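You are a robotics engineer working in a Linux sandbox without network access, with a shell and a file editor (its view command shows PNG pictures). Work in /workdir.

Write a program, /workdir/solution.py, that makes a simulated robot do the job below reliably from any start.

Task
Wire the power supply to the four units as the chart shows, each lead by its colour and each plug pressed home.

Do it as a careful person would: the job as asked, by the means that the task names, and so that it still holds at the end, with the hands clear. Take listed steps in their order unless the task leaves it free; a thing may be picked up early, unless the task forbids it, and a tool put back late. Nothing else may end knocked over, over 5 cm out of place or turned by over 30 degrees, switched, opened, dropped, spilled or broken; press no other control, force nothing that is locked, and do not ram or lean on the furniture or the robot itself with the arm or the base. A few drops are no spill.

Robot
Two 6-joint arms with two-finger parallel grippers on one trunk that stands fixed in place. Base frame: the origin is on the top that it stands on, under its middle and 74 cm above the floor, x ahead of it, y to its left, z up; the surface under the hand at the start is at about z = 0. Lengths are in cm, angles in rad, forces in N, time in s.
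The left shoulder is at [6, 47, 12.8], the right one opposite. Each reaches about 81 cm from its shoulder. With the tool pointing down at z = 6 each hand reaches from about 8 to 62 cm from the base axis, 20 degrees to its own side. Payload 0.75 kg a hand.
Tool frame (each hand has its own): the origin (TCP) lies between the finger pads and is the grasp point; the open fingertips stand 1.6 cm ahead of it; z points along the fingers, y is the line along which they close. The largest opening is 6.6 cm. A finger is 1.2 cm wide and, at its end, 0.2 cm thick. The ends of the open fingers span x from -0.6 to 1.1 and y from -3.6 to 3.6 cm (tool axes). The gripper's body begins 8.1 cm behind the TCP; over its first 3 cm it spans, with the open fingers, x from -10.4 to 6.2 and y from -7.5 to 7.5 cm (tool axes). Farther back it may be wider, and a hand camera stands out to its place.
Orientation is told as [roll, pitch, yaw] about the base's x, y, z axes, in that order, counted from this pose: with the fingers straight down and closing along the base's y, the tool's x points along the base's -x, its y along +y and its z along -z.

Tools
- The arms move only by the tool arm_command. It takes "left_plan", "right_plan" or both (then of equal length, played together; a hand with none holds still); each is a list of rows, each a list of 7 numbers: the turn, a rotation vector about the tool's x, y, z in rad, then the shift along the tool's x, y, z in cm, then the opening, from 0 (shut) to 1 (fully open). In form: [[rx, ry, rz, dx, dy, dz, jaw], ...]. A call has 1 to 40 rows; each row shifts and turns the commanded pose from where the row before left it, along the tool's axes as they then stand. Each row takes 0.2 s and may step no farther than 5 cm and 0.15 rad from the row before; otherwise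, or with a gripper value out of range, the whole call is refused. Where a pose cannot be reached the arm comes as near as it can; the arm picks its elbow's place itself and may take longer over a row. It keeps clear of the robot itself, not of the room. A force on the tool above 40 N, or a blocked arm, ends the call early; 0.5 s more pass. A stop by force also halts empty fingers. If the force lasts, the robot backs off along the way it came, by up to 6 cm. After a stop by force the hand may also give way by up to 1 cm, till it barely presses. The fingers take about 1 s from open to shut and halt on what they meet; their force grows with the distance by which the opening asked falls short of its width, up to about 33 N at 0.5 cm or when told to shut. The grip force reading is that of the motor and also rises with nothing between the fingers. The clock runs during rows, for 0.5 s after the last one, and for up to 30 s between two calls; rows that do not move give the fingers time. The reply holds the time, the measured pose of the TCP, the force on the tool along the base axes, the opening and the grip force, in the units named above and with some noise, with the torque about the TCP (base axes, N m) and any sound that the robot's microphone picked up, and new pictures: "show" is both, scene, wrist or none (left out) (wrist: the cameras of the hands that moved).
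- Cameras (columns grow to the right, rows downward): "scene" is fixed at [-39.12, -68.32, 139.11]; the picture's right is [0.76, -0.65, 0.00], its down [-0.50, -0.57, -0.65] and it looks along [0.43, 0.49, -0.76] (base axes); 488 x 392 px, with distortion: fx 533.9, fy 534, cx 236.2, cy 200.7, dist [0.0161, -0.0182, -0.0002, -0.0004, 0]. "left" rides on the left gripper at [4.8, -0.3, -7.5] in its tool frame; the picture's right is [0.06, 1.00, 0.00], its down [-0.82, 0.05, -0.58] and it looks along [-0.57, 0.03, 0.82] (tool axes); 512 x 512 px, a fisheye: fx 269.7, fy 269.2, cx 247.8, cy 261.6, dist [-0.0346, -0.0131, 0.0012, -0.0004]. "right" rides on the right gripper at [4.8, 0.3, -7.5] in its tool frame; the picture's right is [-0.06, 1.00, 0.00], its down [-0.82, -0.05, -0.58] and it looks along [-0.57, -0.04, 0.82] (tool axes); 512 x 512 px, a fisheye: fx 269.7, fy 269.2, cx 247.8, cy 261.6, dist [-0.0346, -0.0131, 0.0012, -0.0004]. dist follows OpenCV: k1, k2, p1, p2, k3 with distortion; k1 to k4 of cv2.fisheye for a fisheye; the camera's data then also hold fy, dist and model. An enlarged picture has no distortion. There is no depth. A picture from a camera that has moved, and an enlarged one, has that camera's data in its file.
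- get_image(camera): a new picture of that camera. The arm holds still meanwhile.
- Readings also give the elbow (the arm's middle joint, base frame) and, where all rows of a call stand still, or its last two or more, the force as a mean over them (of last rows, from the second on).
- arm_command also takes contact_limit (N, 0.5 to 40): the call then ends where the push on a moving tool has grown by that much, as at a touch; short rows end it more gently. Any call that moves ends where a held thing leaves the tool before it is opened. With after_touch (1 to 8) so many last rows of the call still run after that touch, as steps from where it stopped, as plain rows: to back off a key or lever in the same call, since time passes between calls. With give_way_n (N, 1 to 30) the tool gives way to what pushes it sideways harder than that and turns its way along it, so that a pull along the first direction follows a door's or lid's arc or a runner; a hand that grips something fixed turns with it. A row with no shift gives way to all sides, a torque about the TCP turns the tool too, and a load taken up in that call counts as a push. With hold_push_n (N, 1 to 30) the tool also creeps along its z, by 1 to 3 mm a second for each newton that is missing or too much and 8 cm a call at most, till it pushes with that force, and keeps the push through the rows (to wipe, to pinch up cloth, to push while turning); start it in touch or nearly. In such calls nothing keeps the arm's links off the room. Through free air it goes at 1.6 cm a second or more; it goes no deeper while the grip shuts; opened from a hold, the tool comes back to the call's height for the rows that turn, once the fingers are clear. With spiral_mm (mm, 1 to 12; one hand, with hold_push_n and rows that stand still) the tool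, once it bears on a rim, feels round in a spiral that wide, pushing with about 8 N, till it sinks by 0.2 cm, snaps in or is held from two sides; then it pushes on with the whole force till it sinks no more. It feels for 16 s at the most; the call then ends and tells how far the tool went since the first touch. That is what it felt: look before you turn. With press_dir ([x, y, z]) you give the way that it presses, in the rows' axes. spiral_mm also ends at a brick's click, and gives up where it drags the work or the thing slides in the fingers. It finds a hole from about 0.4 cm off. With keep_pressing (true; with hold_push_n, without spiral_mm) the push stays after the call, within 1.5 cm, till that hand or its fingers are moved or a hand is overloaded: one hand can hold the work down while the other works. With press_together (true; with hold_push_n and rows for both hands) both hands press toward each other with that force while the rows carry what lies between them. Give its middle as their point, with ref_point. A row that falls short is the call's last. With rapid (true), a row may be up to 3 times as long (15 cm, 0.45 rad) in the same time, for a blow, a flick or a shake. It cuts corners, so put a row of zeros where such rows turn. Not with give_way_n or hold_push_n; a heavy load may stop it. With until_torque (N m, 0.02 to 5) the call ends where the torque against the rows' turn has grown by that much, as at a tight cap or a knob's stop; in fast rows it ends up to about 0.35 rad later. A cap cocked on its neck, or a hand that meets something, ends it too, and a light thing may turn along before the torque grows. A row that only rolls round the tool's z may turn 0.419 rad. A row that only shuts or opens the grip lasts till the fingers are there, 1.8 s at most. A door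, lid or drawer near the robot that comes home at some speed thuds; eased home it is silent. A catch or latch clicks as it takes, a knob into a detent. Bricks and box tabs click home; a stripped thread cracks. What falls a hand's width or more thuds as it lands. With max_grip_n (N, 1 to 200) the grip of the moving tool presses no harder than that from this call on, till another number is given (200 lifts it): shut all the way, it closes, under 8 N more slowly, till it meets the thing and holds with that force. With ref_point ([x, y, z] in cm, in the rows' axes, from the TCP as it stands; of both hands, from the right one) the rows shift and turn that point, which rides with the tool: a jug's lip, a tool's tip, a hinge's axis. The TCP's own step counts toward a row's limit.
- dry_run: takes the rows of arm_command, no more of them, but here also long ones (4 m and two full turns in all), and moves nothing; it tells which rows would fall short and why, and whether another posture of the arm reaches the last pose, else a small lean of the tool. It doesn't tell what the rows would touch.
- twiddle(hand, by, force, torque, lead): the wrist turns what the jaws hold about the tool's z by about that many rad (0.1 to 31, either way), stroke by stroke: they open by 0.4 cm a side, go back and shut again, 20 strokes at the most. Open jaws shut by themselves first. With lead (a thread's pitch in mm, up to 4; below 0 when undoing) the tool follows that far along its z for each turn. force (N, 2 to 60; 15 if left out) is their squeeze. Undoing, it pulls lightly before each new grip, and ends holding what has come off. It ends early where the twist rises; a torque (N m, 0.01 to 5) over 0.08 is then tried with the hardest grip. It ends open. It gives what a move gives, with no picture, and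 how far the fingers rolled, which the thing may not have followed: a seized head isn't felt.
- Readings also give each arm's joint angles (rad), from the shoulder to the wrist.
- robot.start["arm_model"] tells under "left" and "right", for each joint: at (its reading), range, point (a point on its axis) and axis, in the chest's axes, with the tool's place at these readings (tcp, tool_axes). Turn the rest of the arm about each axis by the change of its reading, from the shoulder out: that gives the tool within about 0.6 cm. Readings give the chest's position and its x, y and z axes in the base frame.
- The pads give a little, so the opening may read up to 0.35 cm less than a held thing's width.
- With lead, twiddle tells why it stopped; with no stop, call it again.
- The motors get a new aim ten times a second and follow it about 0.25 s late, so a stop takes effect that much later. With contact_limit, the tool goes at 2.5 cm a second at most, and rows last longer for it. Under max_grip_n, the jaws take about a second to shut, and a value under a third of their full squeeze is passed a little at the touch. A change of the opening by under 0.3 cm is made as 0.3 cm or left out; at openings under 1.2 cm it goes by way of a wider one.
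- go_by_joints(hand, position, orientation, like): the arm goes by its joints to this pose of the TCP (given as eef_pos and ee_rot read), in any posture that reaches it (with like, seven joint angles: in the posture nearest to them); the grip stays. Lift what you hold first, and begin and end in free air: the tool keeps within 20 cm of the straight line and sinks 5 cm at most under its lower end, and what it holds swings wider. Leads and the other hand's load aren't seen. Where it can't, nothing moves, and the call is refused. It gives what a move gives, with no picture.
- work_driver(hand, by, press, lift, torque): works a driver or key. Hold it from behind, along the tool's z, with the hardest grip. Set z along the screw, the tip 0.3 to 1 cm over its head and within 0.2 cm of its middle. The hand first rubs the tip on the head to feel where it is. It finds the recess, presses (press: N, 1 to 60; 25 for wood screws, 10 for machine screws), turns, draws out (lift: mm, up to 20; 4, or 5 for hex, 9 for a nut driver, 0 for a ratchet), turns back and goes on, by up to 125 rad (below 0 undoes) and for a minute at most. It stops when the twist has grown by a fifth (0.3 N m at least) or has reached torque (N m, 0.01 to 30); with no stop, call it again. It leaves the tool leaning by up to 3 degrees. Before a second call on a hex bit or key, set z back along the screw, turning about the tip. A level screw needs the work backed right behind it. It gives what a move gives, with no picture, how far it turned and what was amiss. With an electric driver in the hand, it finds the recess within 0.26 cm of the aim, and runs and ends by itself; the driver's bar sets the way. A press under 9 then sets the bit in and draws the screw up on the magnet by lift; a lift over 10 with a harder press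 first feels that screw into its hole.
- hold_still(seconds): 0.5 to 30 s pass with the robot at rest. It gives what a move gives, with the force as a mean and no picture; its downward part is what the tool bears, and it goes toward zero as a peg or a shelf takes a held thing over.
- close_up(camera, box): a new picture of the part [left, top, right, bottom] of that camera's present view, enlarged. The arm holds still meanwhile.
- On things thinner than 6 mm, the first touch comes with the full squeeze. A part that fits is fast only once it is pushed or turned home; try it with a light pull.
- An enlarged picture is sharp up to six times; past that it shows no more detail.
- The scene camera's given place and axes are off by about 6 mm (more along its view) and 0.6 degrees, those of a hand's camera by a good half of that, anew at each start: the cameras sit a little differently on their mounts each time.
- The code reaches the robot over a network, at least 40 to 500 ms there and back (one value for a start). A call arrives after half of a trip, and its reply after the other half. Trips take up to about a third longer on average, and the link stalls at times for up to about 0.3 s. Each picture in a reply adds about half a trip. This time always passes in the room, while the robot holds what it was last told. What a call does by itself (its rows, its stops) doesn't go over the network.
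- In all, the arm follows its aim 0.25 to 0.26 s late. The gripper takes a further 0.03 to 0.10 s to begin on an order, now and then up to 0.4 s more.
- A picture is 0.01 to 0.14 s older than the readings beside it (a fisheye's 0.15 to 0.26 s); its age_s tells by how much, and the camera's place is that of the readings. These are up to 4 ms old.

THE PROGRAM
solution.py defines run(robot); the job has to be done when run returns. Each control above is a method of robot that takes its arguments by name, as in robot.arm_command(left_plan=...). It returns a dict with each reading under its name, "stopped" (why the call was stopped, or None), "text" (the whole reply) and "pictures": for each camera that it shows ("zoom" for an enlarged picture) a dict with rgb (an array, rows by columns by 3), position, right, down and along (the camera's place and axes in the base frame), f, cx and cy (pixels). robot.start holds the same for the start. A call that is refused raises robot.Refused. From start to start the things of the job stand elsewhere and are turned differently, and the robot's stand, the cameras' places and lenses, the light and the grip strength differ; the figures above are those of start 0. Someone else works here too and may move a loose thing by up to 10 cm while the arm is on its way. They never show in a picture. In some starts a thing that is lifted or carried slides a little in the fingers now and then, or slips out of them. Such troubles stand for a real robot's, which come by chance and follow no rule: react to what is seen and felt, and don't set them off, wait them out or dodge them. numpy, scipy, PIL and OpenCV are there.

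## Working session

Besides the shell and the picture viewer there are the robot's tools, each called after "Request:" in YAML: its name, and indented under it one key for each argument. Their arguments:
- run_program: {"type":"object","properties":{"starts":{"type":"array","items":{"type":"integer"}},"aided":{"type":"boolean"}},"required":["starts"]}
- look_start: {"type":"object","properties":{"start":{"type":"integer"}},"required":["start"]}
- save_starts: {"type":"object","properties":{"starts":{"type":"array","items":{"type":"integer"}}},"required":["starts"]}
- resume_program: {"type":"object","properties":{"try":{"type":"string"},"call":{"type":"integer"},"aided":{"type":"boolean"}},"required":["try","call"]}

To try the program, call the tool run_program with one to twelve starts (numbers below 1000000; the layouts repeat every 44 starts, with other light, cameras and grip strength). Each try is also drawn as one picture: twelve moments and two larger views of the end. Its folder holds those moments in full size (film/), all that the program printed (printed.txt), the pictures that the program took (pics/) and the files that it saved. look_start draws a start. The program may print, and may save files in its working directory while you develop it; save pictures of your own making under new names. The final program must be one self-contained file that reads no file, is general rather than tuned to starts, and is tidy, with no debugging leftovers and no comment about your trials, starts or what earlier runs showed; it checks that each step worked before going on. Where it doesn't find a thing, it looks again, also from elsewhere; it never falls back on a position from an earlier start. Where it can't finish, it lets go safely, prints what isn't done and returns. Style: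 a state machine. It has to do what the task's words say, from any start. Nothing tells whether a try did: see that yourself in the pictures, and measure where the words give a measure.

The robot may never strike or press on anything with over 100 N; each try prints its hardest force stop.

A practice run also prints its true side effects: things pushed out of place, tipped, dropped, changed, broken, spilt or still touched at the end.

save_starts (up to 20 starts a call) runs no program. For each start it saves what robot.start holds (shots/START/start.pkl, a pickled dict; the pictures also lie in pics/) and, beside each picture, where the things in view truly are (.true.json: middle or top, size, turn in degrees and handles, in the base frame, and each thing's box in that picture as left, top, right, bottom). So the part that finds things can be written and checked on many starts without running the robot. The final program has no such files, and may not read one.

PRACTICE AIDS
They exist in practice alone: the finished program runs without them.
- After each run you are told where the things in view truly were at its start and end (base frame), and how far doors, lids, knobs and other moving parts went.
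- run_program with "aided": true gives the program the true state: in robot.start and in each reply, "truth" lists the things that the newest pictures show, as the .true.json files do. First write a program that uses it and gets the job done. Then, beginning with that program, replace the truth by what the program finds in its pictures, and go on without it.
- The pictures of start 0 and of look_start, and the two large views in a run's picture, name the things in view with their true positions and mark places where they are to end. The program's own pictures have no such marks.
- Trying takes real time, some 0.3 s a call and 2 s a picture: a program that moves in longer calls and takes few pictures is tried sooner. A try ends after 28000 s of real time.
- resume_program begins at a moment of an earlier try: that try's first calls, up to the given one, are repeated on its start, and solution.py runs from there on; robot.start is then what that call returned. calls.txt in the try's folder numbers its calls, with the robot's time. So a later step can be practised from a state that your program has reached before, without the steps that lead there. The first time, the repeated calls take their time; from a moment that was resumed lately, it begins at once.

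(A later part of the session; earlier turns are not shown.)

```bash
cd /workdir && cat src/67_tactics.py src/70_arm.py
```

```text
# ---------------------------------------------------------------- planning for a lead

# A plug that is held this high and leans bends its cord to the lower side; the twin hangs free, this far aside.
HANG_HEIGHT, HANG_ASIDE = 31.0, 6.5
# The cord keeps that bend, so the plug comes down to its socket in the plane of its lean. The ways of doing so: the
# lean, how far from the socket the twin meets the table, and the cost. The cord then draws the twin in a little.
DESCENTS, LANDING_REACH = np.array([(rad(50), 24.0, 0.0), (rad(30), 24.0, 0.6), (rad(50), 20.5, 1.2)]), 17.0
RELAY_COST, FOOT_LIFT, UNIT_OPENING, UNIT_GRIP_DEPTH = 7.0, 1.8, 6.2, 1.2
Plan = namedtuple("Plan", "cost side plug grasp socket spot lift overhang", defaults=(None, None, None, 0.0))
Delivery = namedtuple("Delivery", "cost seat descent twin", defaults=(None, None))
Lift = namedtuple("Lift", "cost side grip tilt")


def awkwardness(angle):
    """Grasps near this angle keep the hand off the cord and give its camera a good view of pin and socket."""
    return ((angle - rad(52)) / rad(14)) ** 2


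def hanging_length(lean):
    """From the middle of a plug that leans so far from upright down to the tip of its hanging twin."""
    return CORD_LENGTH + 2 * PIN_TIP + RELIEF_END * np.cos(lean) - 6 * (1 - np.sin(lean / 2))


def descending(held, home, R, bearings, ways, share):
    """The tool's axes and places with that share of each descent still to go; R are its axes with the plug at home."""
    leans, reaches = ways[:, :1], ways[:, 1:2]
    R = Rotation.from_rotvec(share * leans * np.cross(UP, level(bearings))).as_matrix() @ R
    end = home.centre + (HOVER + 2.5) * UP
    start = end * [1, 1, 0] + (reaches - HANG_ASIDE) * level(bearings) + hanging_length(leans) * UP
    return R, end + share * (start - end) - R @ held.centre


class Tactics:
    """Decides which arm takes which plug of a lead, and whether to a socket or first to a handier spot."""

    def __init__(self, room, colour, sockets, foot=None):
        self.room, self.colour, self.sockets, self.foot = room, colour, sockets, foot
        self.open = [number for number in sockets if number not in room.seated]
        self.kinematics = room.calibration.kinematics
        self.cleared, self.spots, self.landings = room.supposing(colour, []), {}, {}

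    def _partner(self, number):
        return sum(self.sockets) - number

    def _crowding(self, places):
        """The cost of letting a plug lie at each of the places."""
        free = self.cleared.distance(places + BODY_RADIUS * UP)
        cost = 4 * np.clip(1 - (free - 3) / 5, 0, 1) ** 2 + 3 * np.clip(1 - self.cleared.to_cords(places) / 5, 0, 1)
        return np.where((free > 3) & self.room.on_bench(places), cost, np.inf)

    def _seatings(self, planner, number, held):
        partner = self._partner(number)
        return planner.seatings(number, held, partner if partner in planner.room.seated else None)

    def _readiness(self, room, places, headings, numbers):
        """The cost of getting a plug that lies so into one of the sockets, straight away or by way of a relay."""
        best = np.full(len(places), 20.0)
        for planner in (Planner(room, kinematics) for kinematics in self.kinematics.values()):
            for angle in SEATING_ANGLES[2:]:
                grasping = planner.lying_costs(places, headings, angle) + awkwardness(angle)
                for number in numbers:
                    costs, R, p = self._seatings(planner, number, lying_grasp(angle)[1])
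                    if self._partner(number) in room.seated:
                        costs = costs + carrying_cost(room.socket(self._partner(number)), places[:, None],
                                                      -level(headings)[:, None], p, cord_side(R))
                    best = np.minimum(best, grasping + costs.min(axis=-1))
            for angle in rad([90, -90]):
                best = np.minimum(best, planner.lying_costs(places, headings, angle) + RELAY_COST)
        return best

    # ------------------------------------------------------------ straight to a socket

    def _landings(self, number):
        """The best places and headings for the twin while the first plug goes into that socket, and their costs.

        They keep the cord stretched, as a slack loop topples and drags the twin along."""
        bearings = np.arange(36) * np.pi / 18
        places, outer = (self.room.socket(number) * [1, 1, 0] + reach * level(bearings)
                         for reach in (LANDING_REACH, DESCENTS[0, 1]))
        costs = self._crowding(places) + 0.4 * np.minimum(self._crowding(outer), 8)
        free = np.isfinite(costs)
        skews = rad([-40, -20, 0, 20, 40])
        ready = self._readiness(self.room.supposing(self.colour, [], number), np.repeat(places[free], 5, axis=0),
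                                (bearings[free, None] + skews).ravel(), [self._partner(number)])
        costs[free] += 0.6 * ready.reshape(-1, 5).mean(axis=1)
        best = np.argsort(costs)[:16]
        return places[best], bearings[best], costs[best]

    def deliveries(self, side, tool, held, number):
        """Tool poses for seating the held plug and, if its twin hangs from it, for coming down; the best first."""
        planner = Planner(self.cleared, self.kinematics[side])
        costs, R, p = self._seatings(planner, number, held)
        if len(self.open) == 1:
            costs += carrying_cost(self.room.socket(self._partner(number)), tool.p, cord_side(tool.R), p, cord_side(R))
        if len(self.open) == 1 or np.isinf(costs.min()):
            return [Delivery(costs[k], Pose(R[k], p[k])) for k in np.argsort(costs) if np.isfinite(costs[k])]
        if number not in self.landings:
            self.landings[number] = self._landings(number)
        k, j, way = np.indices((len(R), len(self.landings[number][0]), len(DESCENTS))).reshape(3, -1)
        places, bearings, landing_costs = (values[j] for values in self.landings[number])
        skews = np.abs(wrapped(bearings - heading_of(cord_side(R[k]))))
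        stages = [descending(held, self.room.home(number), R[k], bearings, DESCENTS[way], share)
                  for share in (1.0, 0.75, 0.5, 0.25, 0.0)]
        stages.insert(0, (stages[0][0], stages[0][1] * [1, 1, 0] + HANG_HEIGHT * UP))
        totals = costs[k] + landing_costs + DESCENTS[way, 2] * (1 + skews) + 0.5 * skews ** 2 + winding_cost(skews)
        likely = np.argsort(totals + 0.15 * sum(planner.strain(*stage) for stage in stages))[:30]
        totals = totals[likely] + 0.15 * sum(planner.cost(axes[likely], at[likely], cords=self.cleared.cords(), room=1.5)
                                             for axes, at in stages)
        return sorted((Delivery(total, Pose(R[k[n]], p[k[n]]), [Pose(axes[n], at[n]) for axes, at in stages],
                                Plug(places[n] + BODY_RADIUS * UP, level(bearings[n])))
                       for n, total in zip(likely, totals) if np.isfinite(total)), key=by_cost)

    def _grasps(self, plugs, angles):
        for side, plug in itertools.product(SIDES, plugs):
            for grasp in Planner(self.room, self.kinematics[side]).grasps(plug, angles):
                yield side, plug, grasp

    def direct_plans(self):
        grasps = self._grasps(self.room.loose[self.colour], SEATING_ANGLES)
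        return [Plan(grasp.cost + awkwardness(grasp.angle) + delivery.cost, side, plug, grasp, number)
                for (side, plug, grasp), number in itertools.product(grasps, self.open)
                for delivery in self.deliveries(side, grasp.pose, plug.moved(grasp.pose.inverse()), number)[:1]]

    # ------------------------------------------------------------ to another spot on the table

    def _spots(self, plug):
        """Places and headings within the cord's easy reach, and the cost of laying the plug down so.

        A cord that runs round a foot is drawn out till it is too short for that."""
        twin = self.room.twin(self.colour, plug) or plug
        reaches = [12.0, 15.0, 18.0, 20.0] if self.foot is None else [18.0, 21.0, 24.0]
        grid = np.meshgrid(np.arange(24) * np.pi / 12, reaches, rad([-75, -50, -25, 0, 25, 50, 75]))
        bearings, reach, skews = (values.ravel() for values in grid)
        places, headings = twin.at(RELIEF_END) * [1, 1, 0] + reach[:, None] * level(bearings), bearings + skews
        costs = self._crowding(places) + 0.04 * norm(places - plug.centre, axis=1) + 0.5 * np.abs(skews) \
            + 0.3 * angle_between(level(headings), plug.axis) + 0.15 * np.abs(reach - 18)
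        costs[(norm(places - plug.centre, axis=1) < 4) & (angle_between(level(headings), plug.axis) < 0.7)] = np.inf
        if self.foot is not None:
            detour = norm(twin.at(RELIEF_END) - self.foot) \
                + norm(places + RELIEF_END * level(headings) - self.foot, axis=1) - CORD_LENGTH
            costs += np.where(detour > -2, 1.5 * np.clip(2 - detour, 0, None), np.inf)
        best = np.argsort(costs)[:min(300, np.isfinite(costs).sum())]
        places, headings, costs = places[best], headings[best], costs[best]
        return places, headings, costs + (self.foot is None) * self._readiness(self.cleared, places, headings, self.open)

    def resting_place(self, side, plug, angle, overhang=0.0):
        """The cost of the best spot for a plug that is grasped at that angle, so far behind it, and the plug there."""
        if plug not in self.spots:
            self.spots[plug] = self._spots(plug)
        places, headings, costs = self.spots[plug]
        planner = Planner(self.cleared, self.kinematics[side])
        costs = costs + planner.lying_costs(places - overhang * level(headings), headings, angle)
        if not np.isfinite(costs).any():
            return np.inf, None
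        k = np.argmin(costs)
        return costs[k], Plug(places[k] + BODY_RADIUS * UP, level(headings[k]))

    def relay_plans(self):
        plans = []
        for side, plug, grasp in self._grasps(self.room.loose[self.colour], CARRYING_ANGLES):
            cost, spot = self.resting_place(side, plug, grasp.angle)
            plans += [] if spot is None else [Plan(grasp.cost + cost, side, plug, grasp, spot=spot)]
        return plans

    def tugging_plans(self, plug, run, sure):
        """Plans for moving the plug by its cord, which runs so from it; sure tells which of these points are."""
        plans = []
        for k in np.flatnonzero(sure[1:10]) + 1:
            piece, overhang = Plug(run[k], run[k - 1] - run[k + 1]), k - RELIEF_END
            for side, _, grasp in self._grasps([piece], CARRYING_ANGLES[1:]):
                cost, spot = self.resting_place(side, plug, grasp.angle, overhang)
                if spot is not None:
                    plans.append(Plan(grasp.cost + cost + 0.4 * k, side, plug, grasp, spot=spot, overhang=overhang))
        return plans

    # ------------------------------------------------------------ out from behind a foot

    def _lifts(self):
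        """Holds on a unit that tilt the foot off the table: a front foot about the rear ones, a rear foot sideways."""
        base = self.room.calibration.base()
        x, y, _ = base.local(self.foot)
        column = np.sign(x) * COLUMNS[-1]
        place, hinge = ([-column, -7.9], [x, -y, 0]) if y < 0 else ([column, -2.1], [-x, y, 0])
        lever = np.array([x, y, 0]) - hinge
        R = turn(np.cross(lever, UP) * FOOT_LIFT / (lever @ lever))
        tilt = Pose(R, hinge - R @ hinge)
        for side, yaw, pitch in itertools.product(SIDES, rad([90, -90]), rad([-40, -20, 0, 20, 40])):
            R = tool_axes(yaw, pitch)
            grip = Pose(R, np.r_[place, TOP - UNIT_GRIP_DEPTH / 2] - (FINGERTIP - UNIT_GRIP_DEPTH / 2) * R[:, 2])
            poses = stacked([(base @ grip).shifted(height * UP) for height in (2.5, APPROACH)])
            cost = Planner(self.room, self.kinematics[side]).cost(*poses, UNIT_OPENING, self.room.cords()).sum()
            if np.isfinite(cost):
                yield Lift(cost + 2 * pitch ** 2, side, grip, tilt)

    def freeing_plans(self):
        """Plans in which one hand tilts the base while the other draws the lead out."""
        plans, lifts = [], sorted(self._lifts(), key=by_cost)
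        for lift in itertools.chain(*([lift for lift in lifts if lift.side == side][:2] for side in SIDES)):
            room = self.room.beside(self.kinematics[lift.side], self.room.calibration.base() @ lift.grip)
            plans += [plan._replace(cost=plan.cost + lift.cost, lift=lift)
                      for plan in Tactics(room, self.colour, self.sockets, self.foot).relay_plans()
                      if plan.side != lift.side]
        return plans


# ---------------------------------------------------------------- moving an arm

SNAG_FORCE = 24.0


class Setback(Exception):
    """A step did not come off as planned."""


class Snag(Setback):
    """A move was ended by the force on the tool."""


def reading_of(reply, side):
    R = Rotation.from_euler("xyz", reply[side + "_ee_rot"]).as_matrix() @ FINGERS_DOWN
    return Pose(R, reply[side + "_eef_pos"])


def row_between(start, end, jaw):
    step = start.inverse() @ end
    return [float(value) for value in (*rotvec_of(step.R), *step.p, jaw)]


class Arm:
    """Moves one arm to true poses. aim is the commanded pose, which the soft joints trail."""

    def __init__(self, cell, side):
        self.cell, self.side = cell, side
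        self.kinematics = cell.calibration.kinematics[side]
        self.aim, self.aim_is_sure = self.reading(), True
        self.jaw = min(1.0, self.opening() / FULL_OPENING)
        self.held = None

    @property
    def other(self):
        return self.cell.arms[SIDES[1 - SIDES.index(self.side)]]

    @property
    def planner(self):
        return Planner(self.cell.room.beside(self.other.kinematics, self.other.tool()), self.kinematics)

    def reading(self):
        return reading_of(self.cell.reply, self.side)

    def joints(self):
        return np.array(self.cell.reply[self.side + "_joint angles"])[JOINTS]

    def opening(self):
        return self.cell.reply[self.side + "_opening"]

    def push(self):
        """The upward force on the tool, friction included."""
        return self.cell.reply[self.side + "_contact_force"][2]

    def tool(self):
        return self.cell.calibration.tool(self.side, self.reading(), self.joints())

    def plug(self):
        return self.held.moved(self.tool())

    def _aim_for(self, pose):
        q = self.kinematics.solve(pose.R, pose.p)[0] - self.cell.calibration.offsets(self.side)
        return self.kinematics.forward(q)[0]

    def _command(self, rows, **options):
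        reply = self.cell.reply = self.cell.call("arm_command", **{self.side + "_plan": rows}, **options)
        self.jaw = rows[-1][6]
        if reply["stopped"] or "out of reach" in reply["text"]:
            self.aim, self.aim_is_sure = self.reading(), False
            raise (Snag if reply["stopped"] else Setback)(f"the {self.side} arm was stopped")

    def _follow(self, aims, opening=None, stride=4.0, rest=0, **options):
        """Commands the aims in turn, in rows of at most stride that ease in and out."""
        jaw = self.jaw if opening is None else opening / FULL_OPENING
        aims = [self.aim] + aims
        offsets = np.array([a.offset_to(b) for a, b in zip(aims, aims[1:])])
        lengths = np.maximum(norm(offsets[:, :3], axis=1) / stride, norm(offsets[:, 3:], axis=1) / 0.14) + 1e-6
        marks = np.r_[0, np.cumsum(lengths)]
        pace = np.ones(int(marks[-1]) + 1) if marks[-1] < 2 else np.r_[0.5, np.ones(int(marks[-1])), 0.5]
        steps = [self.aim]
        for mark in np.cumsum(pace) / pace.sum() * marks[-1]:
            k = min(np.searchsorted(marks, mark) - 1, len(lengths) - 1)
            steps.append(aims[k].nudged(offsets[k] * (mark - marks[k]) / lengths[k]))
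        steps += [steps[-1]] * rest
        for first in range(0, len(steps) - 1, 40):
            part = steps[first:first + 41]
            self.aim = part[-1]
            self._command([row_between(a, b, jaw) for a, b in zip(part, part[1:])], **options)

    def nudge(self, shift, spin=(0, 0, 0), stride=1.0, **options):
        """Shifts and turns the commanded pose (base axes)."""
        self._follow([self.aim.nudged(np.r_[shift, spin])], stride=stride, **options)

    def feel(self, shift):
        """Shifts slowly, stopping where something holds the hand back; returns whether it got through."""
        try:
            self.nudge(shift, stride=2.0, contact_limit=SNAG_FORCE)
        except Setback:
            return False
        return True

    def slip_out(self, caught=False):
        """Lifts the empty hand out from among the cords; where it catches in one, it moves aside first."""
        for attempt in range(caught, 6):
            sidesteps = self.planner.sidesteps(self.tool(), self.opening()) if attempt else []
            if len(sidesteps):
                self.feel(sidesteps[(attempt - 1) % len(sidesteps)] + 0.5 * UP)
            rise = self.planner.way_up(self.tool(), self.opening())
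            if norm(rise) < 1 or self.feel(rise):
                return

    def steer(self, pose, gain=1.0, stride=1.5):
        """Moves the commanded pose by what the tool still lacks of pose."""
        offset = gain * self.tool().offset_to(pose)
        self.nudge(offset[:3], offset[3:], stride=stride)

    def glide(self, poses, opening=None, stride=3.0, rest=0):
        """Goes straight from pose to pose, without regard to the room."""
        self._follow([self._aim_for(pose) for pose in poses], opening, stride, rest)

    def way_to(self, pose, opening=0.0, **limits):
        return self.planner.route(self.tool(), pose, max(opening, self.opening()), self.held, **limits)

    def travel(self, pose, opening=None, stride=4.0, rest=0, way=None, **limits):
        """Goes to pose by a free way."""
        way = way or self.way_to(pose, opening or 0.0, **limits)
        if way is None:
            raise Setback(f"the {self.side} arm has no free way")
        self._regain_aim()
        try:
            self.glide(way, opening, stride, rest)
        except Snag:
            if self.held is None:
                self.slip_out(caught=True)
            raise
        if norm(self.tool().p - pose.p) > 4:
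            raise Setback(f"the {self.side} arm fell short")

    def grip(self, opening):
        self._command([[0.0] * 6 + [opening / FULL_OPENING]])

    def let_go(self):
        self.held = None
        self.relax()
        self.grip(PINCH_OPENING)
        try:
            self.nudge(self.planner.retreat(self.tool()), stride=2.0)
        except Setback:
            self.relax()
        self.slip_out()

    def holds(self, thinnest=0.1, thickest=FULL_OPENING):
        return self.jaw == 0 and thinnest < self.opening() < thickest

    def holds_plug(self):
        return self.holds(0.95, 1.35)

    def reckoning(self, view):
        """Takes places as the view shows them to where the arm's own readings put them."""
        return self.tool() @ self.cell.calibration.mount(self.side) @ view.pose.inverse()

    def relax(self):
        """Takes the commanded pose back to where the tool is, so that it no longer presses."""
        if not self.aim_is_sure:
            try:
                self._command([[0.0] * 3 + (-0.15 * UP @ self.tool().R).tolist() + [self.jaw]] * 4, contact_limit=0.5)
            except Setback:
                return
        self._follow([self.reading()], stride=0.5)

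    def lean(self, more, offset):
        """Presses down by so many newtons more while the commanded pose also moves by offset."""
        step = offset + self.kinematics.give(self.joints(), -more * UP)
        self.nudge(step[:3], step[3:], stride=0.5)

    def bear_down(self, over, force, lowest):
        """Presses down with that force, kept plumb over that pose, unless the tool sinks to the height lowest."""
        for _ in range(5):
            lacking = force - self.push()
            if self.tool().p[2] < lowest or lacking < 2.0:
                return
            self.lean(min(lacking, 6.5), 0.8 * self.tool().offset_to(over) * [1, 1, 0, 1, 1, 1])

    def _regain_aim(self):
        """Names the commanded pose outright where a stop has reset it or the wrist has flipped over."""
        read = self.reading()
        q = self.kinematics.solve(read.R, read.p)[0]
        if self.aim_is_sure and np.abs(q - self.joints()).max() < 0.5:
            return
        try:
            self.cell.reply = self.cell.call(
                "go_by_joints", hand=self.side, position=read.p.tolist(), like=np.insert(q, 2, 0.0).tolist(),
                orientation=Rotation.from_matrix(read.R @ FINGERS_DOWN).as_euler("xyz").tolist())
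            self.aim, self.aim_is_sure = read, True
        except self.cell.robot.Refused:
            pass
```

```bash
cd /workdir && cat src/60_room.py src/65_planner.py
```

```text
# ---------------------------------------------------------------- what the hand must keep clear of

# Balls that fill the hand: x, y, z in tool axes and radius. A finger's y counts from its pad.
FINGER_BALLS = np.array([(x, y, z, r) for xs, y, z, r in (
    ((-0.3, 0.45), 0.05, 1.3, 0.3), ((-0.45, 0.6), 0.2, 0.45, 0.45), ((-0.7, 0.7), 0.35, -0.6, 0.65),
    ((-1.0, 0.9), 0.65, -2.0, 0.9), ((-1.4, 1.2), 1.3, -3.9, 1.25), ((-0.7, 0.6), 1.6, -6.0, 1.4)) for x in xs])
HAND_BALLS = np.array([(x, y, -8.25, 1.35) for x in (-2.2, 1.4) for y in np.linspace(-6.3, 6.3, 7)]
                      + [(x, y, z, 1.9) for x, z in ((-9.0, -11.3), (-7.0, -12.6), (-9.2, -13.0)) for y in (-0.8, 0.8)]
                      + [(4.9, 0, -8.0, 1.45), (3.3, 0, -9.2, 1.1), (-4.5, 0, -11.0, 1.6)]
                      + [(0, 0, -11.5, 3.3), (0, 0, -15.5, 3.3), (0, 0, -20.0, 4.0)])
BULK_BALLS = np.array([(0, y, z, r) for ys, z, r in (((-2.5, 2.5), -1.0, 2.0), ((-3.5, 3.5), -5.0, 3.0),
                                                     ((-5.0, 0.0, 5.0), -8.5, 3.2)) for y in ys]
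                      + [(4.5, 0, -8.0, 2.0), (-7.5, 0, -12.0, 3.8), (0, 0, -13.5, 4.0), (0, 0, -20.0, 4.5)])
FOREARM_RADIUS = 4.0

# This far to the right of the base's middle the bench holds things of other jobs, up to this height.
WORKPLACE_END, CLUTTER = 42.0, 10.0


def hand_balls(opening, held=None):
    balls = [(FINGER_BALLS + [0, opening / 2, 0, 0]) * [1, side, 1, 1] for side in (1, -1)] + [HAND_BALLS]
    if held is not None:
        balls.append(np.c_[held.at(np.array([-1.8, -0.7, 0.7, 2.0])), [0.4, 0.65, 0.65, 0.3]])
    return np.vstack(balls)


def arm_bulk(kinematics, pose):
    """A few large balls round the hand and the forearm, as the other arm has to mind them."""
    _, elbow, wrist, _ = kinematics.solve(pose.R, pose.p)
    return np.vstack([np.c_[pose(BULK_BALLS[:, :3]), BULK_BALLS[:, 3]],
                      np.c_[np.linspace(wrist, elbow, 6), np.full(6, FOREARM_RADIUS)]]) + [0, 0, 0, 1.5]


def beyond(excess):
    """Distance to a solid, from how far a point lies beyond each of its faces."""
    return norm(np.maximum(excess, 0), axis=-1) + np.minimum(excess.max(axis=-1), 0)


class Room:
    """The machine base, the chart, the robot's own stands and the leads, as far as they are known."""

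    def __init__(self, calibration):
        self.calibration, self.chart = calibration, None
        self.seated, self.other_arm = {}, np.zeros((0, 4))
        self.loose = {colour: [] for colour in HUES}
        self.stands = [(0.0, 0.0, 5.7, 10.5), (-1.0, 0.0, 3.2, 40.0)]
        for kinematics in calibration.kinematics.values():
            x, y, _ = kinematics.shoulder
            self.stands += [(x, y, 12.0, 12.0), (x, y, 9.0, 18.0), (x - 10, y, 10.0, 10.0), (x - 19, y, 11.0, 10.0)]

    def supposing(self, colour, loose, number=None):
        """The room as it would be with that lead's loose plugs elsewhere, and one more in the socket number."""
        room = copy.copy(self)
        room.loose = {**self.loose, colour: loose}
        room.seated = self.seated if number is None else {**self.seated, number: colour}
        return room

    def beside(self, kinematics, pose):
        """The room with that arm in it, its tool at pose."""
        room = copy.copy(self)
        room.other_arm = arm_bulk(kinematics, pose)
        return room

    def socket(self, number):
        return self.calibration.base()(SOCKETS[number])

    def home(self, number):
        """A plug as it sits when it is pressed home in that socket."""
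        return Plug(self.socket(number) + (PIN_TIP - HOME_DEPTH) * UP, -UP)

    def plugs(self, colour):
        return [self.home(number) for number, own in self.seated.items() if own == colour] + self.loose[colour]

    def cords(self, colours=HUES):
        """The runs that the cords may take; the arch between two seated plugs may have flopped to either side."""
        runs = []
        for colour in colours:
            if len(self.plugs(colour)) == 2:
                run = cord_between(*self.plugs(colour))
                flops = turns_about(unit(run[-1] - run[0]), rad([-70, 0, 70]))
                runs += [run] if self.loose[colour] else list(run[0] + (run[1::2] - run[0]) @ flops)
        return runs

    def twin(self, colour, plug):
        return next((other for other in self.plugs(colour) if other is not plug), None)

    def foot_within(self, run, margin):
        """The foot of the base that stands inside the cord's loop or within margin of it; None if there is none."""
        for foot in self.calibration.base()(FEET):
            inside = cv2.pointPolygonTest(run[:, None, :2].astype(np.float32), foot[:2].tolist(), True)
            if inside > -margin and norm(run[[0, -1]] - foot, axis=1).sum() < CORD_LENGTH and run[:, 2].min() < 2:
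                return foot
        return None

    def under_plate(self, points):
        return np.all(np.abs(self.calibration.base().local(points)) < BLOCKS[1, 1], axis=-1)

    def on_bench(self, points):
        """Whether the points lie well off the left arm's stand and the bench's edges, which pass behind and beside it."""
        x, y, _ = np.moveaxis(points - self.calibration.kinematics["left"].shoulder, -1, 0)
        return (x > -2) & (y < 2) & (np.hypot(x, y) > 20)

    def to_base(self, points):
        local = self.calibration.base().local(points)[..., None, :]
        return beyond(np.maximum(BLOCKS[:, 0] - local, local - BLOCKS[:, 1])).min(axis=-1)

    def to_chart(self, points):
        """Until the chart has been seen, all the space behind the base is kept free for it."""
        chart = self.chart or self.calibration.base() @ Pose(p=[0, BLOCKS[1, 1, 1] - CHART_FRONT, 0])
        x, y, z = np.moveaxis(chart.local(points), -1, 0)
        face = np.maximum(z * np.cos(CHART_LEAN) - (y - CHART_FRONT) * np.sin(CHART_LEAN), z - CHART_HEIGHT)
        return beyond(np.stack([np.abs(x) - CHART_HALF_WIDTH * (1 if self.chart else 2), face], axis=-1))

    def to_cords(self, points, colours=HUES):
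        return cdist(points, np.concatenate(self.cords(colours) + [np.full((1, 3), 1e3)])).min(axis=1)

    def distance(self, points, but=None):
        """From the points to the nearest hard thing other than the table and the plug at the place but.

        A loose plug rolls aside, so only its core counts."""
        points = np.asarray(points, float)
        nearest = np.minimum(self.to_base(points), self.to_chart(points))
        along = self.calibration.base().local(points)[..., 0]
        nearest = np.minimum(nearest, beyond(np.stack([WORKPLACE_END - along, points[..., 2] - CLUTTER], axis=-1)))
        for x, y, radius, height in self.stands:
            excess = np.stack([norm(points[..., :2] - [x, y], axis=-1) - radius, points[..., 2] - height], axis=-1)
            nearest = np.minimum(nearest, beyond(excess))
        to_arm = cdist(points.reshape(-1, 3), self.other_arm[:, :3]) - self.other_arm[:, 3]
        nearest = np.minimum(nearest, to_arm.min(axis=1, initial=np.inf).reshape(nearest.shape))
        for plug in itertools.chain(*map(self.plugs, HUES)):
            if but is None or norm(plug.centre - but) > 1.1:
                along = np.clip((points - plug.centre) @ plug.axis, -1.7, 1.3)
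                radius = BODY_RADIUS if plug.centre[2] > TOP else 0.25
                nearest = np.minimum(nearest, norm(points - plug.at(along), axis=-1) - radius)
        return nearest


# ---------------------------------------------------------------- planning for one arm

# A grasp's angle lies between the fingers and the plug's pin, which then points to the camera's side.
SEATING_ANGLES = rad([28, 36, 44, 52, 58, 64])
CARRYING_ANGLES = rad([40, 52, 70, 90, 105, -70, -90, -105])
NARROW_OPENING, PINCH_OPENING, FULL_OPENING = 1.9, 2.6, 6.6
FINGERTIP, APPROACH, BACK_OFF, RELIEF_GRIP, HOVER, TETHER = 1.6, 7.0, 4.0, -1.93, 3.7, 20.0
Grasp = namedtuple("Grasp", "cost pose angle opening")


def by_cost(option):
    return option[0]


def stacked(poses):
    return np.array([pose.R for pose in poses]), np.array([pose.p for pose in poses])


def grasp_pose(plug, closing, angle, opening=PINCH_OPENING):
    """The tool round the plug, closing about along the given line, as deep as what it rests on lets it go."""
    y = unit(closing - (closing @ plug.axis) * plug.axis)
    if abs(plug.axis[2]) < 0.6 and abs(y[2]) < 0.2:
        flat = unit(np.cross(UP, plug.axis))
        y = flat * np.sign(flat @ y)
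    z = np.cos(angle) * plug.axis + np.sin(angle) * np.cross(plug.axis, y)
    R = np.column_stack([np.cross(y, z), y, z])
    middle = plug.at(-0.15)
    lowest = middle[2] - plug.floor + min(-0.6 * R[2, 0], 0.8 * R[2, 0]) - abs(y[2]) * opening / 2
    depth = np.clip((lowest + 0.1) / max(-z[2], 0.1), 0.0, 0.55)
    return Pose(R, middle - (FINGERTIP - depth) * z)


def lying_grasp(angle):
    """The grasp of a plug that lies on the table at the origin, pointing along x, and that plug as it is held."""
    plug = Plug(BODY_RADIUS * UP, [1, 0, 0])
    pose = grasp_pose(plug, np.array([0, -np.sign(angle), 0]), angle)
    return pose, plug.moved(pose.inverse())


def grasp_angle(held):
    return np.arctan2(held.axis[0], held.axis[2])


def bite(held):
    """How far the fingertips' corners reach beyond the held plug's axis."""
    onward = np.sign(held.axis[0]) * np.cross(held.axis, [0.0, 1.0, 0.0])
    return np.max((FINGER_HULL[:2] - held.centre) @ onward)


def held_by_relief(angle):
    """The plug in the tool's frame with the fingertips round its strain relief, where they bear on its shoulder."""
    axis = np.array([np.sin(angle), 0.0, np.cos(angle)])
    return Plug(np.array([0.45, 0.0, 1.3]) - RELIEF_GRIP * axis, axis)


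def seating_pose(held, plug, turned):
    """The tool's pose, near the axes turned, that puts the held plug (tool frame) where plug is."""
    R = turn_onto(turned @ held.axis, plug.axis) @ turned
    return Pose(R, plug.centre - R @ held.centre)


def cord_side(R):
    """The level direction in which the cord leaves a hand that holds a plug with its pin to the camera's side."""
    return unit(np.cross(R[..., 1], UP))


def winding_cost(angle):
    """A cord that is drawn this far round from the cord's side wraps the fingers and hides the pin."""
    return np.clip((np.abs(angle) - rad(60)) / rad(40), 0, 4) ** 2


def carrying_cost(anchor, start, start_side, end, end_side):
    """The cost of the winding that a cord tied at anchor gets on the direct way from start to end."""
    swing = wrapped(heading_of(anchor - end) - heading_of(anchor - start))
    wound = wrapped(heading_of(anchor - start) - heading_of(start_side)) + swing \
        - wrapped(heading_of(end_side) - heading_of(start_side))
    return winding_cost(wound) + 0.3 * winding_cost(swing)


class Planner:
    """Rates tool poses and ways between them for one arm; the lower a cost the better, inf is impossible."""

    def __init__(self, room, kinematics):
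        self.room, self.kinematics = room, kinematics

    def slack(self, R, p):
        """How far the arm is from being stretched, from a joint's end and from a straight wrist; 1 is ample."""
        q, _, _, spare = self.kinematics.solve(R, p)
        to_limit = np.minimum(q - self.kinematics.low, self.kinematics.high - q).min(axis=-1)
        return np.stack([(spare - 1.2) / 6.5, (to_limit - 0.06) / 0.35, (q[..., 4] - 0.15) / 0.45], axis=-1)

    def strain(self, R, p):
        slack = self.slack(R, p)
        return np.where(slack.min(axis=-1) > 0.1, 1.5 * np.sum(np.clip(1 - slack, 0, 1) ** 2, axis=-1), np.inf)

    def _balls(self, R, p, opening, held):
        balls = hand_balls(opening, held)
        _, elbow, wrist, _ = self.kinematics.solve(R, p)
        forearm = wrist[:, None] + np.array([0.2, 0.4, 0.6, 0.8])[:, None] * (elbow - wrist)[:, None]
        centres = np.concatenate([p[:, None] + np.einsum("nij,bj->nbi", R, balls[:, :3]), forearm], axis=1)
        return centres, np.r_[balls[:, 3], [FOREARM_RADIUS] * 4]

    def clearance(self, R, p, opening, held=None, but=None):
        """How far the hand stays from hard things; the fingers' ends alone may reach the table or the base's top."""
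        centres, radii = self._balls(R, p, opening, held)
        centres[..., 2] += np.where(radii < 1.0, np.where(centres[..., 2] > TOP - 0.3, 0.7, 0.0), 0.0)
        above = centres[..., 2] + np.where(radii < 1.0, 1.0, 0.0)
        return (np.minimum(self.room.distance(centres, but), above) - radii).min(axis=1)

    def drop(self, pose, opening, held):
        """How far the hand can sink from pose before it or the held plug meets something."""
        depths = np.arange(0.0, pose.p[2] + 1, 0.5)
        gaps = self.clearance(*stacked([pose.shifted(-depth * UP) for depth in depths]), opening, held)
        return depths[np.argmax(gaps < 1.5)]

    def brushing(self, R, p, opening, cords):
        """Roughly how many cm of the cords the hand would push aside."""
        raised = np.concatenate([cord[cord[:, 2] > 1.5] for cord in cords] + [np.zeros((0, 3))])
        if not len(raised):
            return np.zeros(len(p))
        centres, radii = self._balls(R, p, opening, None)
        gaps = (cdist(centres.reshape(-1, 3), raised).reshape(len(p), -1, len(raised)) - radii[:, None]).min(axis=1)
        return np.clip(1 - gaps / 2, 0, 1.5).sum(axis=1)

    def cost(self, R, p, opening=PINCH_OPENING, cords=(), but=None, room=0.25):
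        total = self.strain(R, p)
        able = np.isfinite(total)
        if able.any():
            spare = self.clearance(R[able], p[able], opening, but=but) - room
            total[able] += np.where(spare > 0, 1 / (0.3 + np.clip(spare, 0, 3)), np.inf) \
                + 0.27 * self.brushing(R[able], p[able], opening, cords)
        return total

    def allows(self, pose, opening, but=None):
        """Whether a pose that has come about unplanned will just do."""
        R, p = stacked([pose])
        return self.slack(R, p).min() > 0 and self.clearance(R, p, opening, but=but)[0] > -0.15

    def _with_access(self, R, p, shifts, opening, cords, but):
        """The cost of poses that the hand also has to reach from the shifted ones."""
        costs = self.cost(R, p, opening, cords, but)
        for shift in shifts:
            able = np.isfinite(costs)
            if able.any():
                costs[able] += 0.3 * self.cost(R[able], (p + shift)[able], opening, cords, but)
        return costs

    def grasp_costs(self, R, p, opening=PINCH_OPENING, but=None):
        return self._with_access(R, p, (-APPROACH * R[..., 2], 5 * UP), opening, self.room.cords(), but)

    def lying_costs(self, places, headings, angle):
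        """The cost of that grasp for plugs lying at the places."""
        pose, spins = lying_grasp(angle)[0], turns_about(UP, headings)
        return self.grasp_costs(spins @ pose.R, places + spins @ pose.p)

    def grasps(self, plug, angles):
        """The best grasp of the plug at each of the angles that has one."""
        flat, other = across(plug.axis)
        closings = [np.cos(a) * flat + np.sin(a) * other for a in np.arange(24) * np.pi / 12]

        def best(angle, opening):
            poses = [grasp_pose(plug, closing, angle, opening) for closing in closings]
            R, p = stacked(poses)
            bites = np.array([bite(plug.moved(pose.inverse())) for pose in poses])
            lowest = p[:, 2] + FINGERTIP * R[:, 2, 2] - np.abs(R[:, 2, 1]) * opening / 2
            usable = (lowest > plug.floor - 0.2) & (bites > min(0.3, plug.centre[2])) & (R[:, 2, 2] < -0.35)
            costs = np.where(usable, 2 * np.abs(R[:, 2, 1]) + 10 * np.clip(0.6 - bites, 0, None), np.inf)
            if usable.any():
                costs[usable] += self.grasp_costs(R[usable], p[usable], opening, plug.centre)
            return Grasp(costs.min() + PINCH_OPENING - opening, poses[costs.argmin()], angle, opening)

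        found = [min(best(angle, PINCH_OPENING), best(angle, NARROW_OPENING), key=by_cost) for angle in angles]
        return [grasp for grasp in found if np.isfinite(grasp.cost)]

    def seatings(self, number, held, partner=None):
        """Costs, axes and places of the tool, all round the socket, with the held plug pressed home.

        A plug that stands under the fingers hides the socket from the hand's camera."""
        home = self.room.home(number)
        R = turns_about(UP, np.arange(36) * np.pi / 18) @ turn_onto(held.axis, -UP)
        p = home.centre - R @ held.centre
        cords = self.room.cords() + ([] if partner is None else [cord_between(home, self.room.home(partner))])
        costs = self._with_access(R, p, (2 * HOVER * UP, -APPROACH * R[..., 2]), PINCH_OPENING, cords, home.centre)
        for other in set(self.room.seated) - {number}:
            way = self.room.socket(number) - self.room.socket(other)
            costs += 12 * (norm(way) < 8) * np.clip(1.5 - angle_between(way, cord_side(R)) / rad(15), 0, 1)
        return costs, R, p

    def retreat(self, pose):
        """The shift that takes the open fingers off a plug: along them if it can, so that no cord stays hooked."""
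        back, inward = -pose.R[:, 2], unit((self.kinematics.shoulder - pose.p) * [1, 1, 0])
        shifts = np.array([BACK_OFF * back + 0.5 * UP, 2 * back + 3 * UP, 4 * UP + inward, 3 * (UP + inward)])
        return shifts[np.argmax(np.isfinite(self.strain(np.array([pose.R] * len(shifts)), pose.p + shifts)))]

    def way_up(self, pose, opening):
        """The shift that lifts the hand out from among the cords, or as far as the arm can."""
        R, p = stacked([self._raised(pose.R, pose.p, pose.p[2] + rise) for rise in np.arange(0.0, 17.0, 2.0)])
        beyond_reach = np.r_[np.isinf(self.strain(R, p))[1:], True]
        return p[np.argmax((self.brushing(R, p, opening, self.room.cords()) < 1) | beyond_reach)] - pose.p

    def sidesteps(self, pose, opening):
        """Free level shifts for a hand that has caught in the cords, those that lead out of them first."""
        shifts = 6 * level(np.arange(8) * np.pi / 4)
        R = np.array([pose.R] * len(shifts))
        costs = sum(self.cost(R, pose.p + share * shifts, opening, self.room.cords(), room=0.0) for share in (0.5, 1))
        return shifts[np.argsort(costs)[:np.isfinite(costs).sum()]]

    def _leg(self, start, end, style):
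        """Tool poses from start to end: straight, by the joints, or straight but turned as by the joints."""
        q0, q1 = (self.kinematics.solve(pose.R, pose.p)[0] for pose in (start, end))
        offset = start.offset_to(end)
        count = int(max(norm(offset[:3]) / 3, norm(offset[3:]) / 0.13,
                        0 if style == "straight" else np.abs(q1 - q0).max() / 0.13)) + 1
        shares = np.arange(1, count + 1) / count
        if style == "straight":
            return [start.nudged(offset * share) for share in shares]
        swung = [self.kinematics.forward(q0 + (q1 - q0) * share)[0] for share in shares[:-1]] + [end]
        if style == "joints":
            return swung
        return [Pose(pose.R, start.p + offset[:3] * share) for pose, share in zip(swung, shares)]

    def _raised(self, R, p, height):
        """The pose lifted to that height, and drawn in toward the shoulder where the arm is too short for that."""
        if height <= p[2]:
            return Pose(R, p)
        p = np.array([p[0], p[1], height])
        lacking = max(0.0, 3.0 - self.kinematics.solve(R, p)[3])
        return Pose(R, p + 1.5 * lacking * unit((self.kinematics.shoulder - p) * [1, 1, 0]))

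    def _ways(self, start, goal, heights, bulge):
        """Ways that rise to one of the heights, cross, bulging forward, and come down; the hand may turn as it rises."""
        def crossing(first):
            poses = self._leg(first, last, style)
            detours = bulge * np.sin(np.linspace(0, np.pi, len(poses) + 1)[1:])
            return [pose.shifted([detour, 0, 0]) for pose, detour in zip(poses, detours)] \
                + self._leg(last, goal, "straight")

        clear = start.shifted(4 * UP)
        for height, style in itertools.product(heights, ("straight", "turned", "joints")):
            above, last = self._raised(start.R, start.p, height), self._raised(goal.R, goal.p, height)
            yield self._leg(start, above, "straight") + crossing(above)
            if height > clear.p[2] + 4:
                for R in (goal.R, turn_onto(start.R[:, 2], -UP) @ start.R):
                    above = self._raised(R, start.p, height)
                    yield self._leg(start, clear, "straight") + self._leg(clear, above, style) + crossing(above)

    def route(self, start, goal, opening, held=None, anchor=None, heights=(0, 12, 15, 19, 24, 30, 36), bulge=0.0):
        """The best free way from start to goal, with the held plug's cord ending at anchor; None if there is none.

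        An anchor above the base's top is a seated plug, which must not be pulled at."""
        ends = self.clearance(*stacked([start, goal]), opening, held)
        if ends[1] < -0.5:
            return None
        cords, best, least = self.room.cords(), None, np.inf
        for poses in self._ways(start, goal, heights, bulge):
            R, p = stacked([start] + poses)
            slack, steps = self.slack(R, p), np.diff(self.kinematics.solve(R, p)[0], axis=0)
            if np.any(slack < np.minimum(slack[0], 0) - 0.03) or np.abs(steps).max() > 0.45:
                continue
            needed = np.minimum(1.2, np.minimum(ends[0] + 0.1 * norm(p - start.p, axis=1),
                                                ends[1] + 0.1 * norm(p - goal.p, axis=1)) - 0.4)
            gaps = self.clearance(R, p, opening, held)
            if np.any(gaps < needed):
                continue
            sweeps = norm(np.diff(p[:, :2], axis=0), axis=1) + 12 * norm(np.diff(R, axis=0), axis=(1, 2))
            cost = 0.1 * len(poses) + 0.06 * np.sum(np.clip(4 - gaps, 0, 4) ** 2) \
                + self.brushing(R[1:], p[1:], opening, cords) @ (0.1 + 0.15 * sweeps)
            if anchor is not None:
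                stretch = norm(p + R @ held.at(RELIEF_END) - anchor, axis=1)
                if anchor[2] > TOP + 2 and stretch.max() > max(TETHER + 3, stretch[0] + 0.5):
                    continue
                cost += np.clip(stretch - TETHER + 1, 0, None).sum()
                wound = wrapped(heading_of(anchor - p) - heading_of(held.axis[0] * cord_side(R)))
                cost += winding_cost(np.unwrap(wound)).max()
            if cost < least:
                best, least = poses, cost
        if best is None and bulge < 10:
            return self.route(start, goal, opening, held, anchor, heights, bulge + 6)
        return best

    def viewpoints(self, start, target, distance, mount, taken=(), pitches=(42, 20, 0, -20)):
        """Costs and tool poses that show target from that far, unlike the sight lines taken; the handiest first."""
        sight = np.array([-np.sin(rad(18)), 0.0, np.cos(rad(18))])
        R = np.array([tool_axes(yaw, pitch) for yaw in np.arange(12) * np.pi / 6 for pitch in rad(pitches)])
        eyes = target - distance * R @ sight
        p = eyes - R @ mount.p
        now = self.kinematics.solve(start.R, start.p)[0]
        costs = self.cost(R, p, FULL_OPENING, self.room.cords() * 3, room=2.0) \
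            + 0.4 * np.abs(self.kinematics.solve(R, p)[0] - now).max(axis=1) + 0.02 * norm(p - start.p, axis=1) \
            + 3 * np.array([behind_blocks(self.room.calibration.base(), eye, target) for eye in eyes])
        for line in taken:
            costs += 6 * np.clip(1 - angle_between(target - eyes, line) / rad(35), 0, 1)
        return [(costs[k], Pose(R[k], p[k])) for k in np.argsort(costs) if np.isfinite(costs[k])]
```

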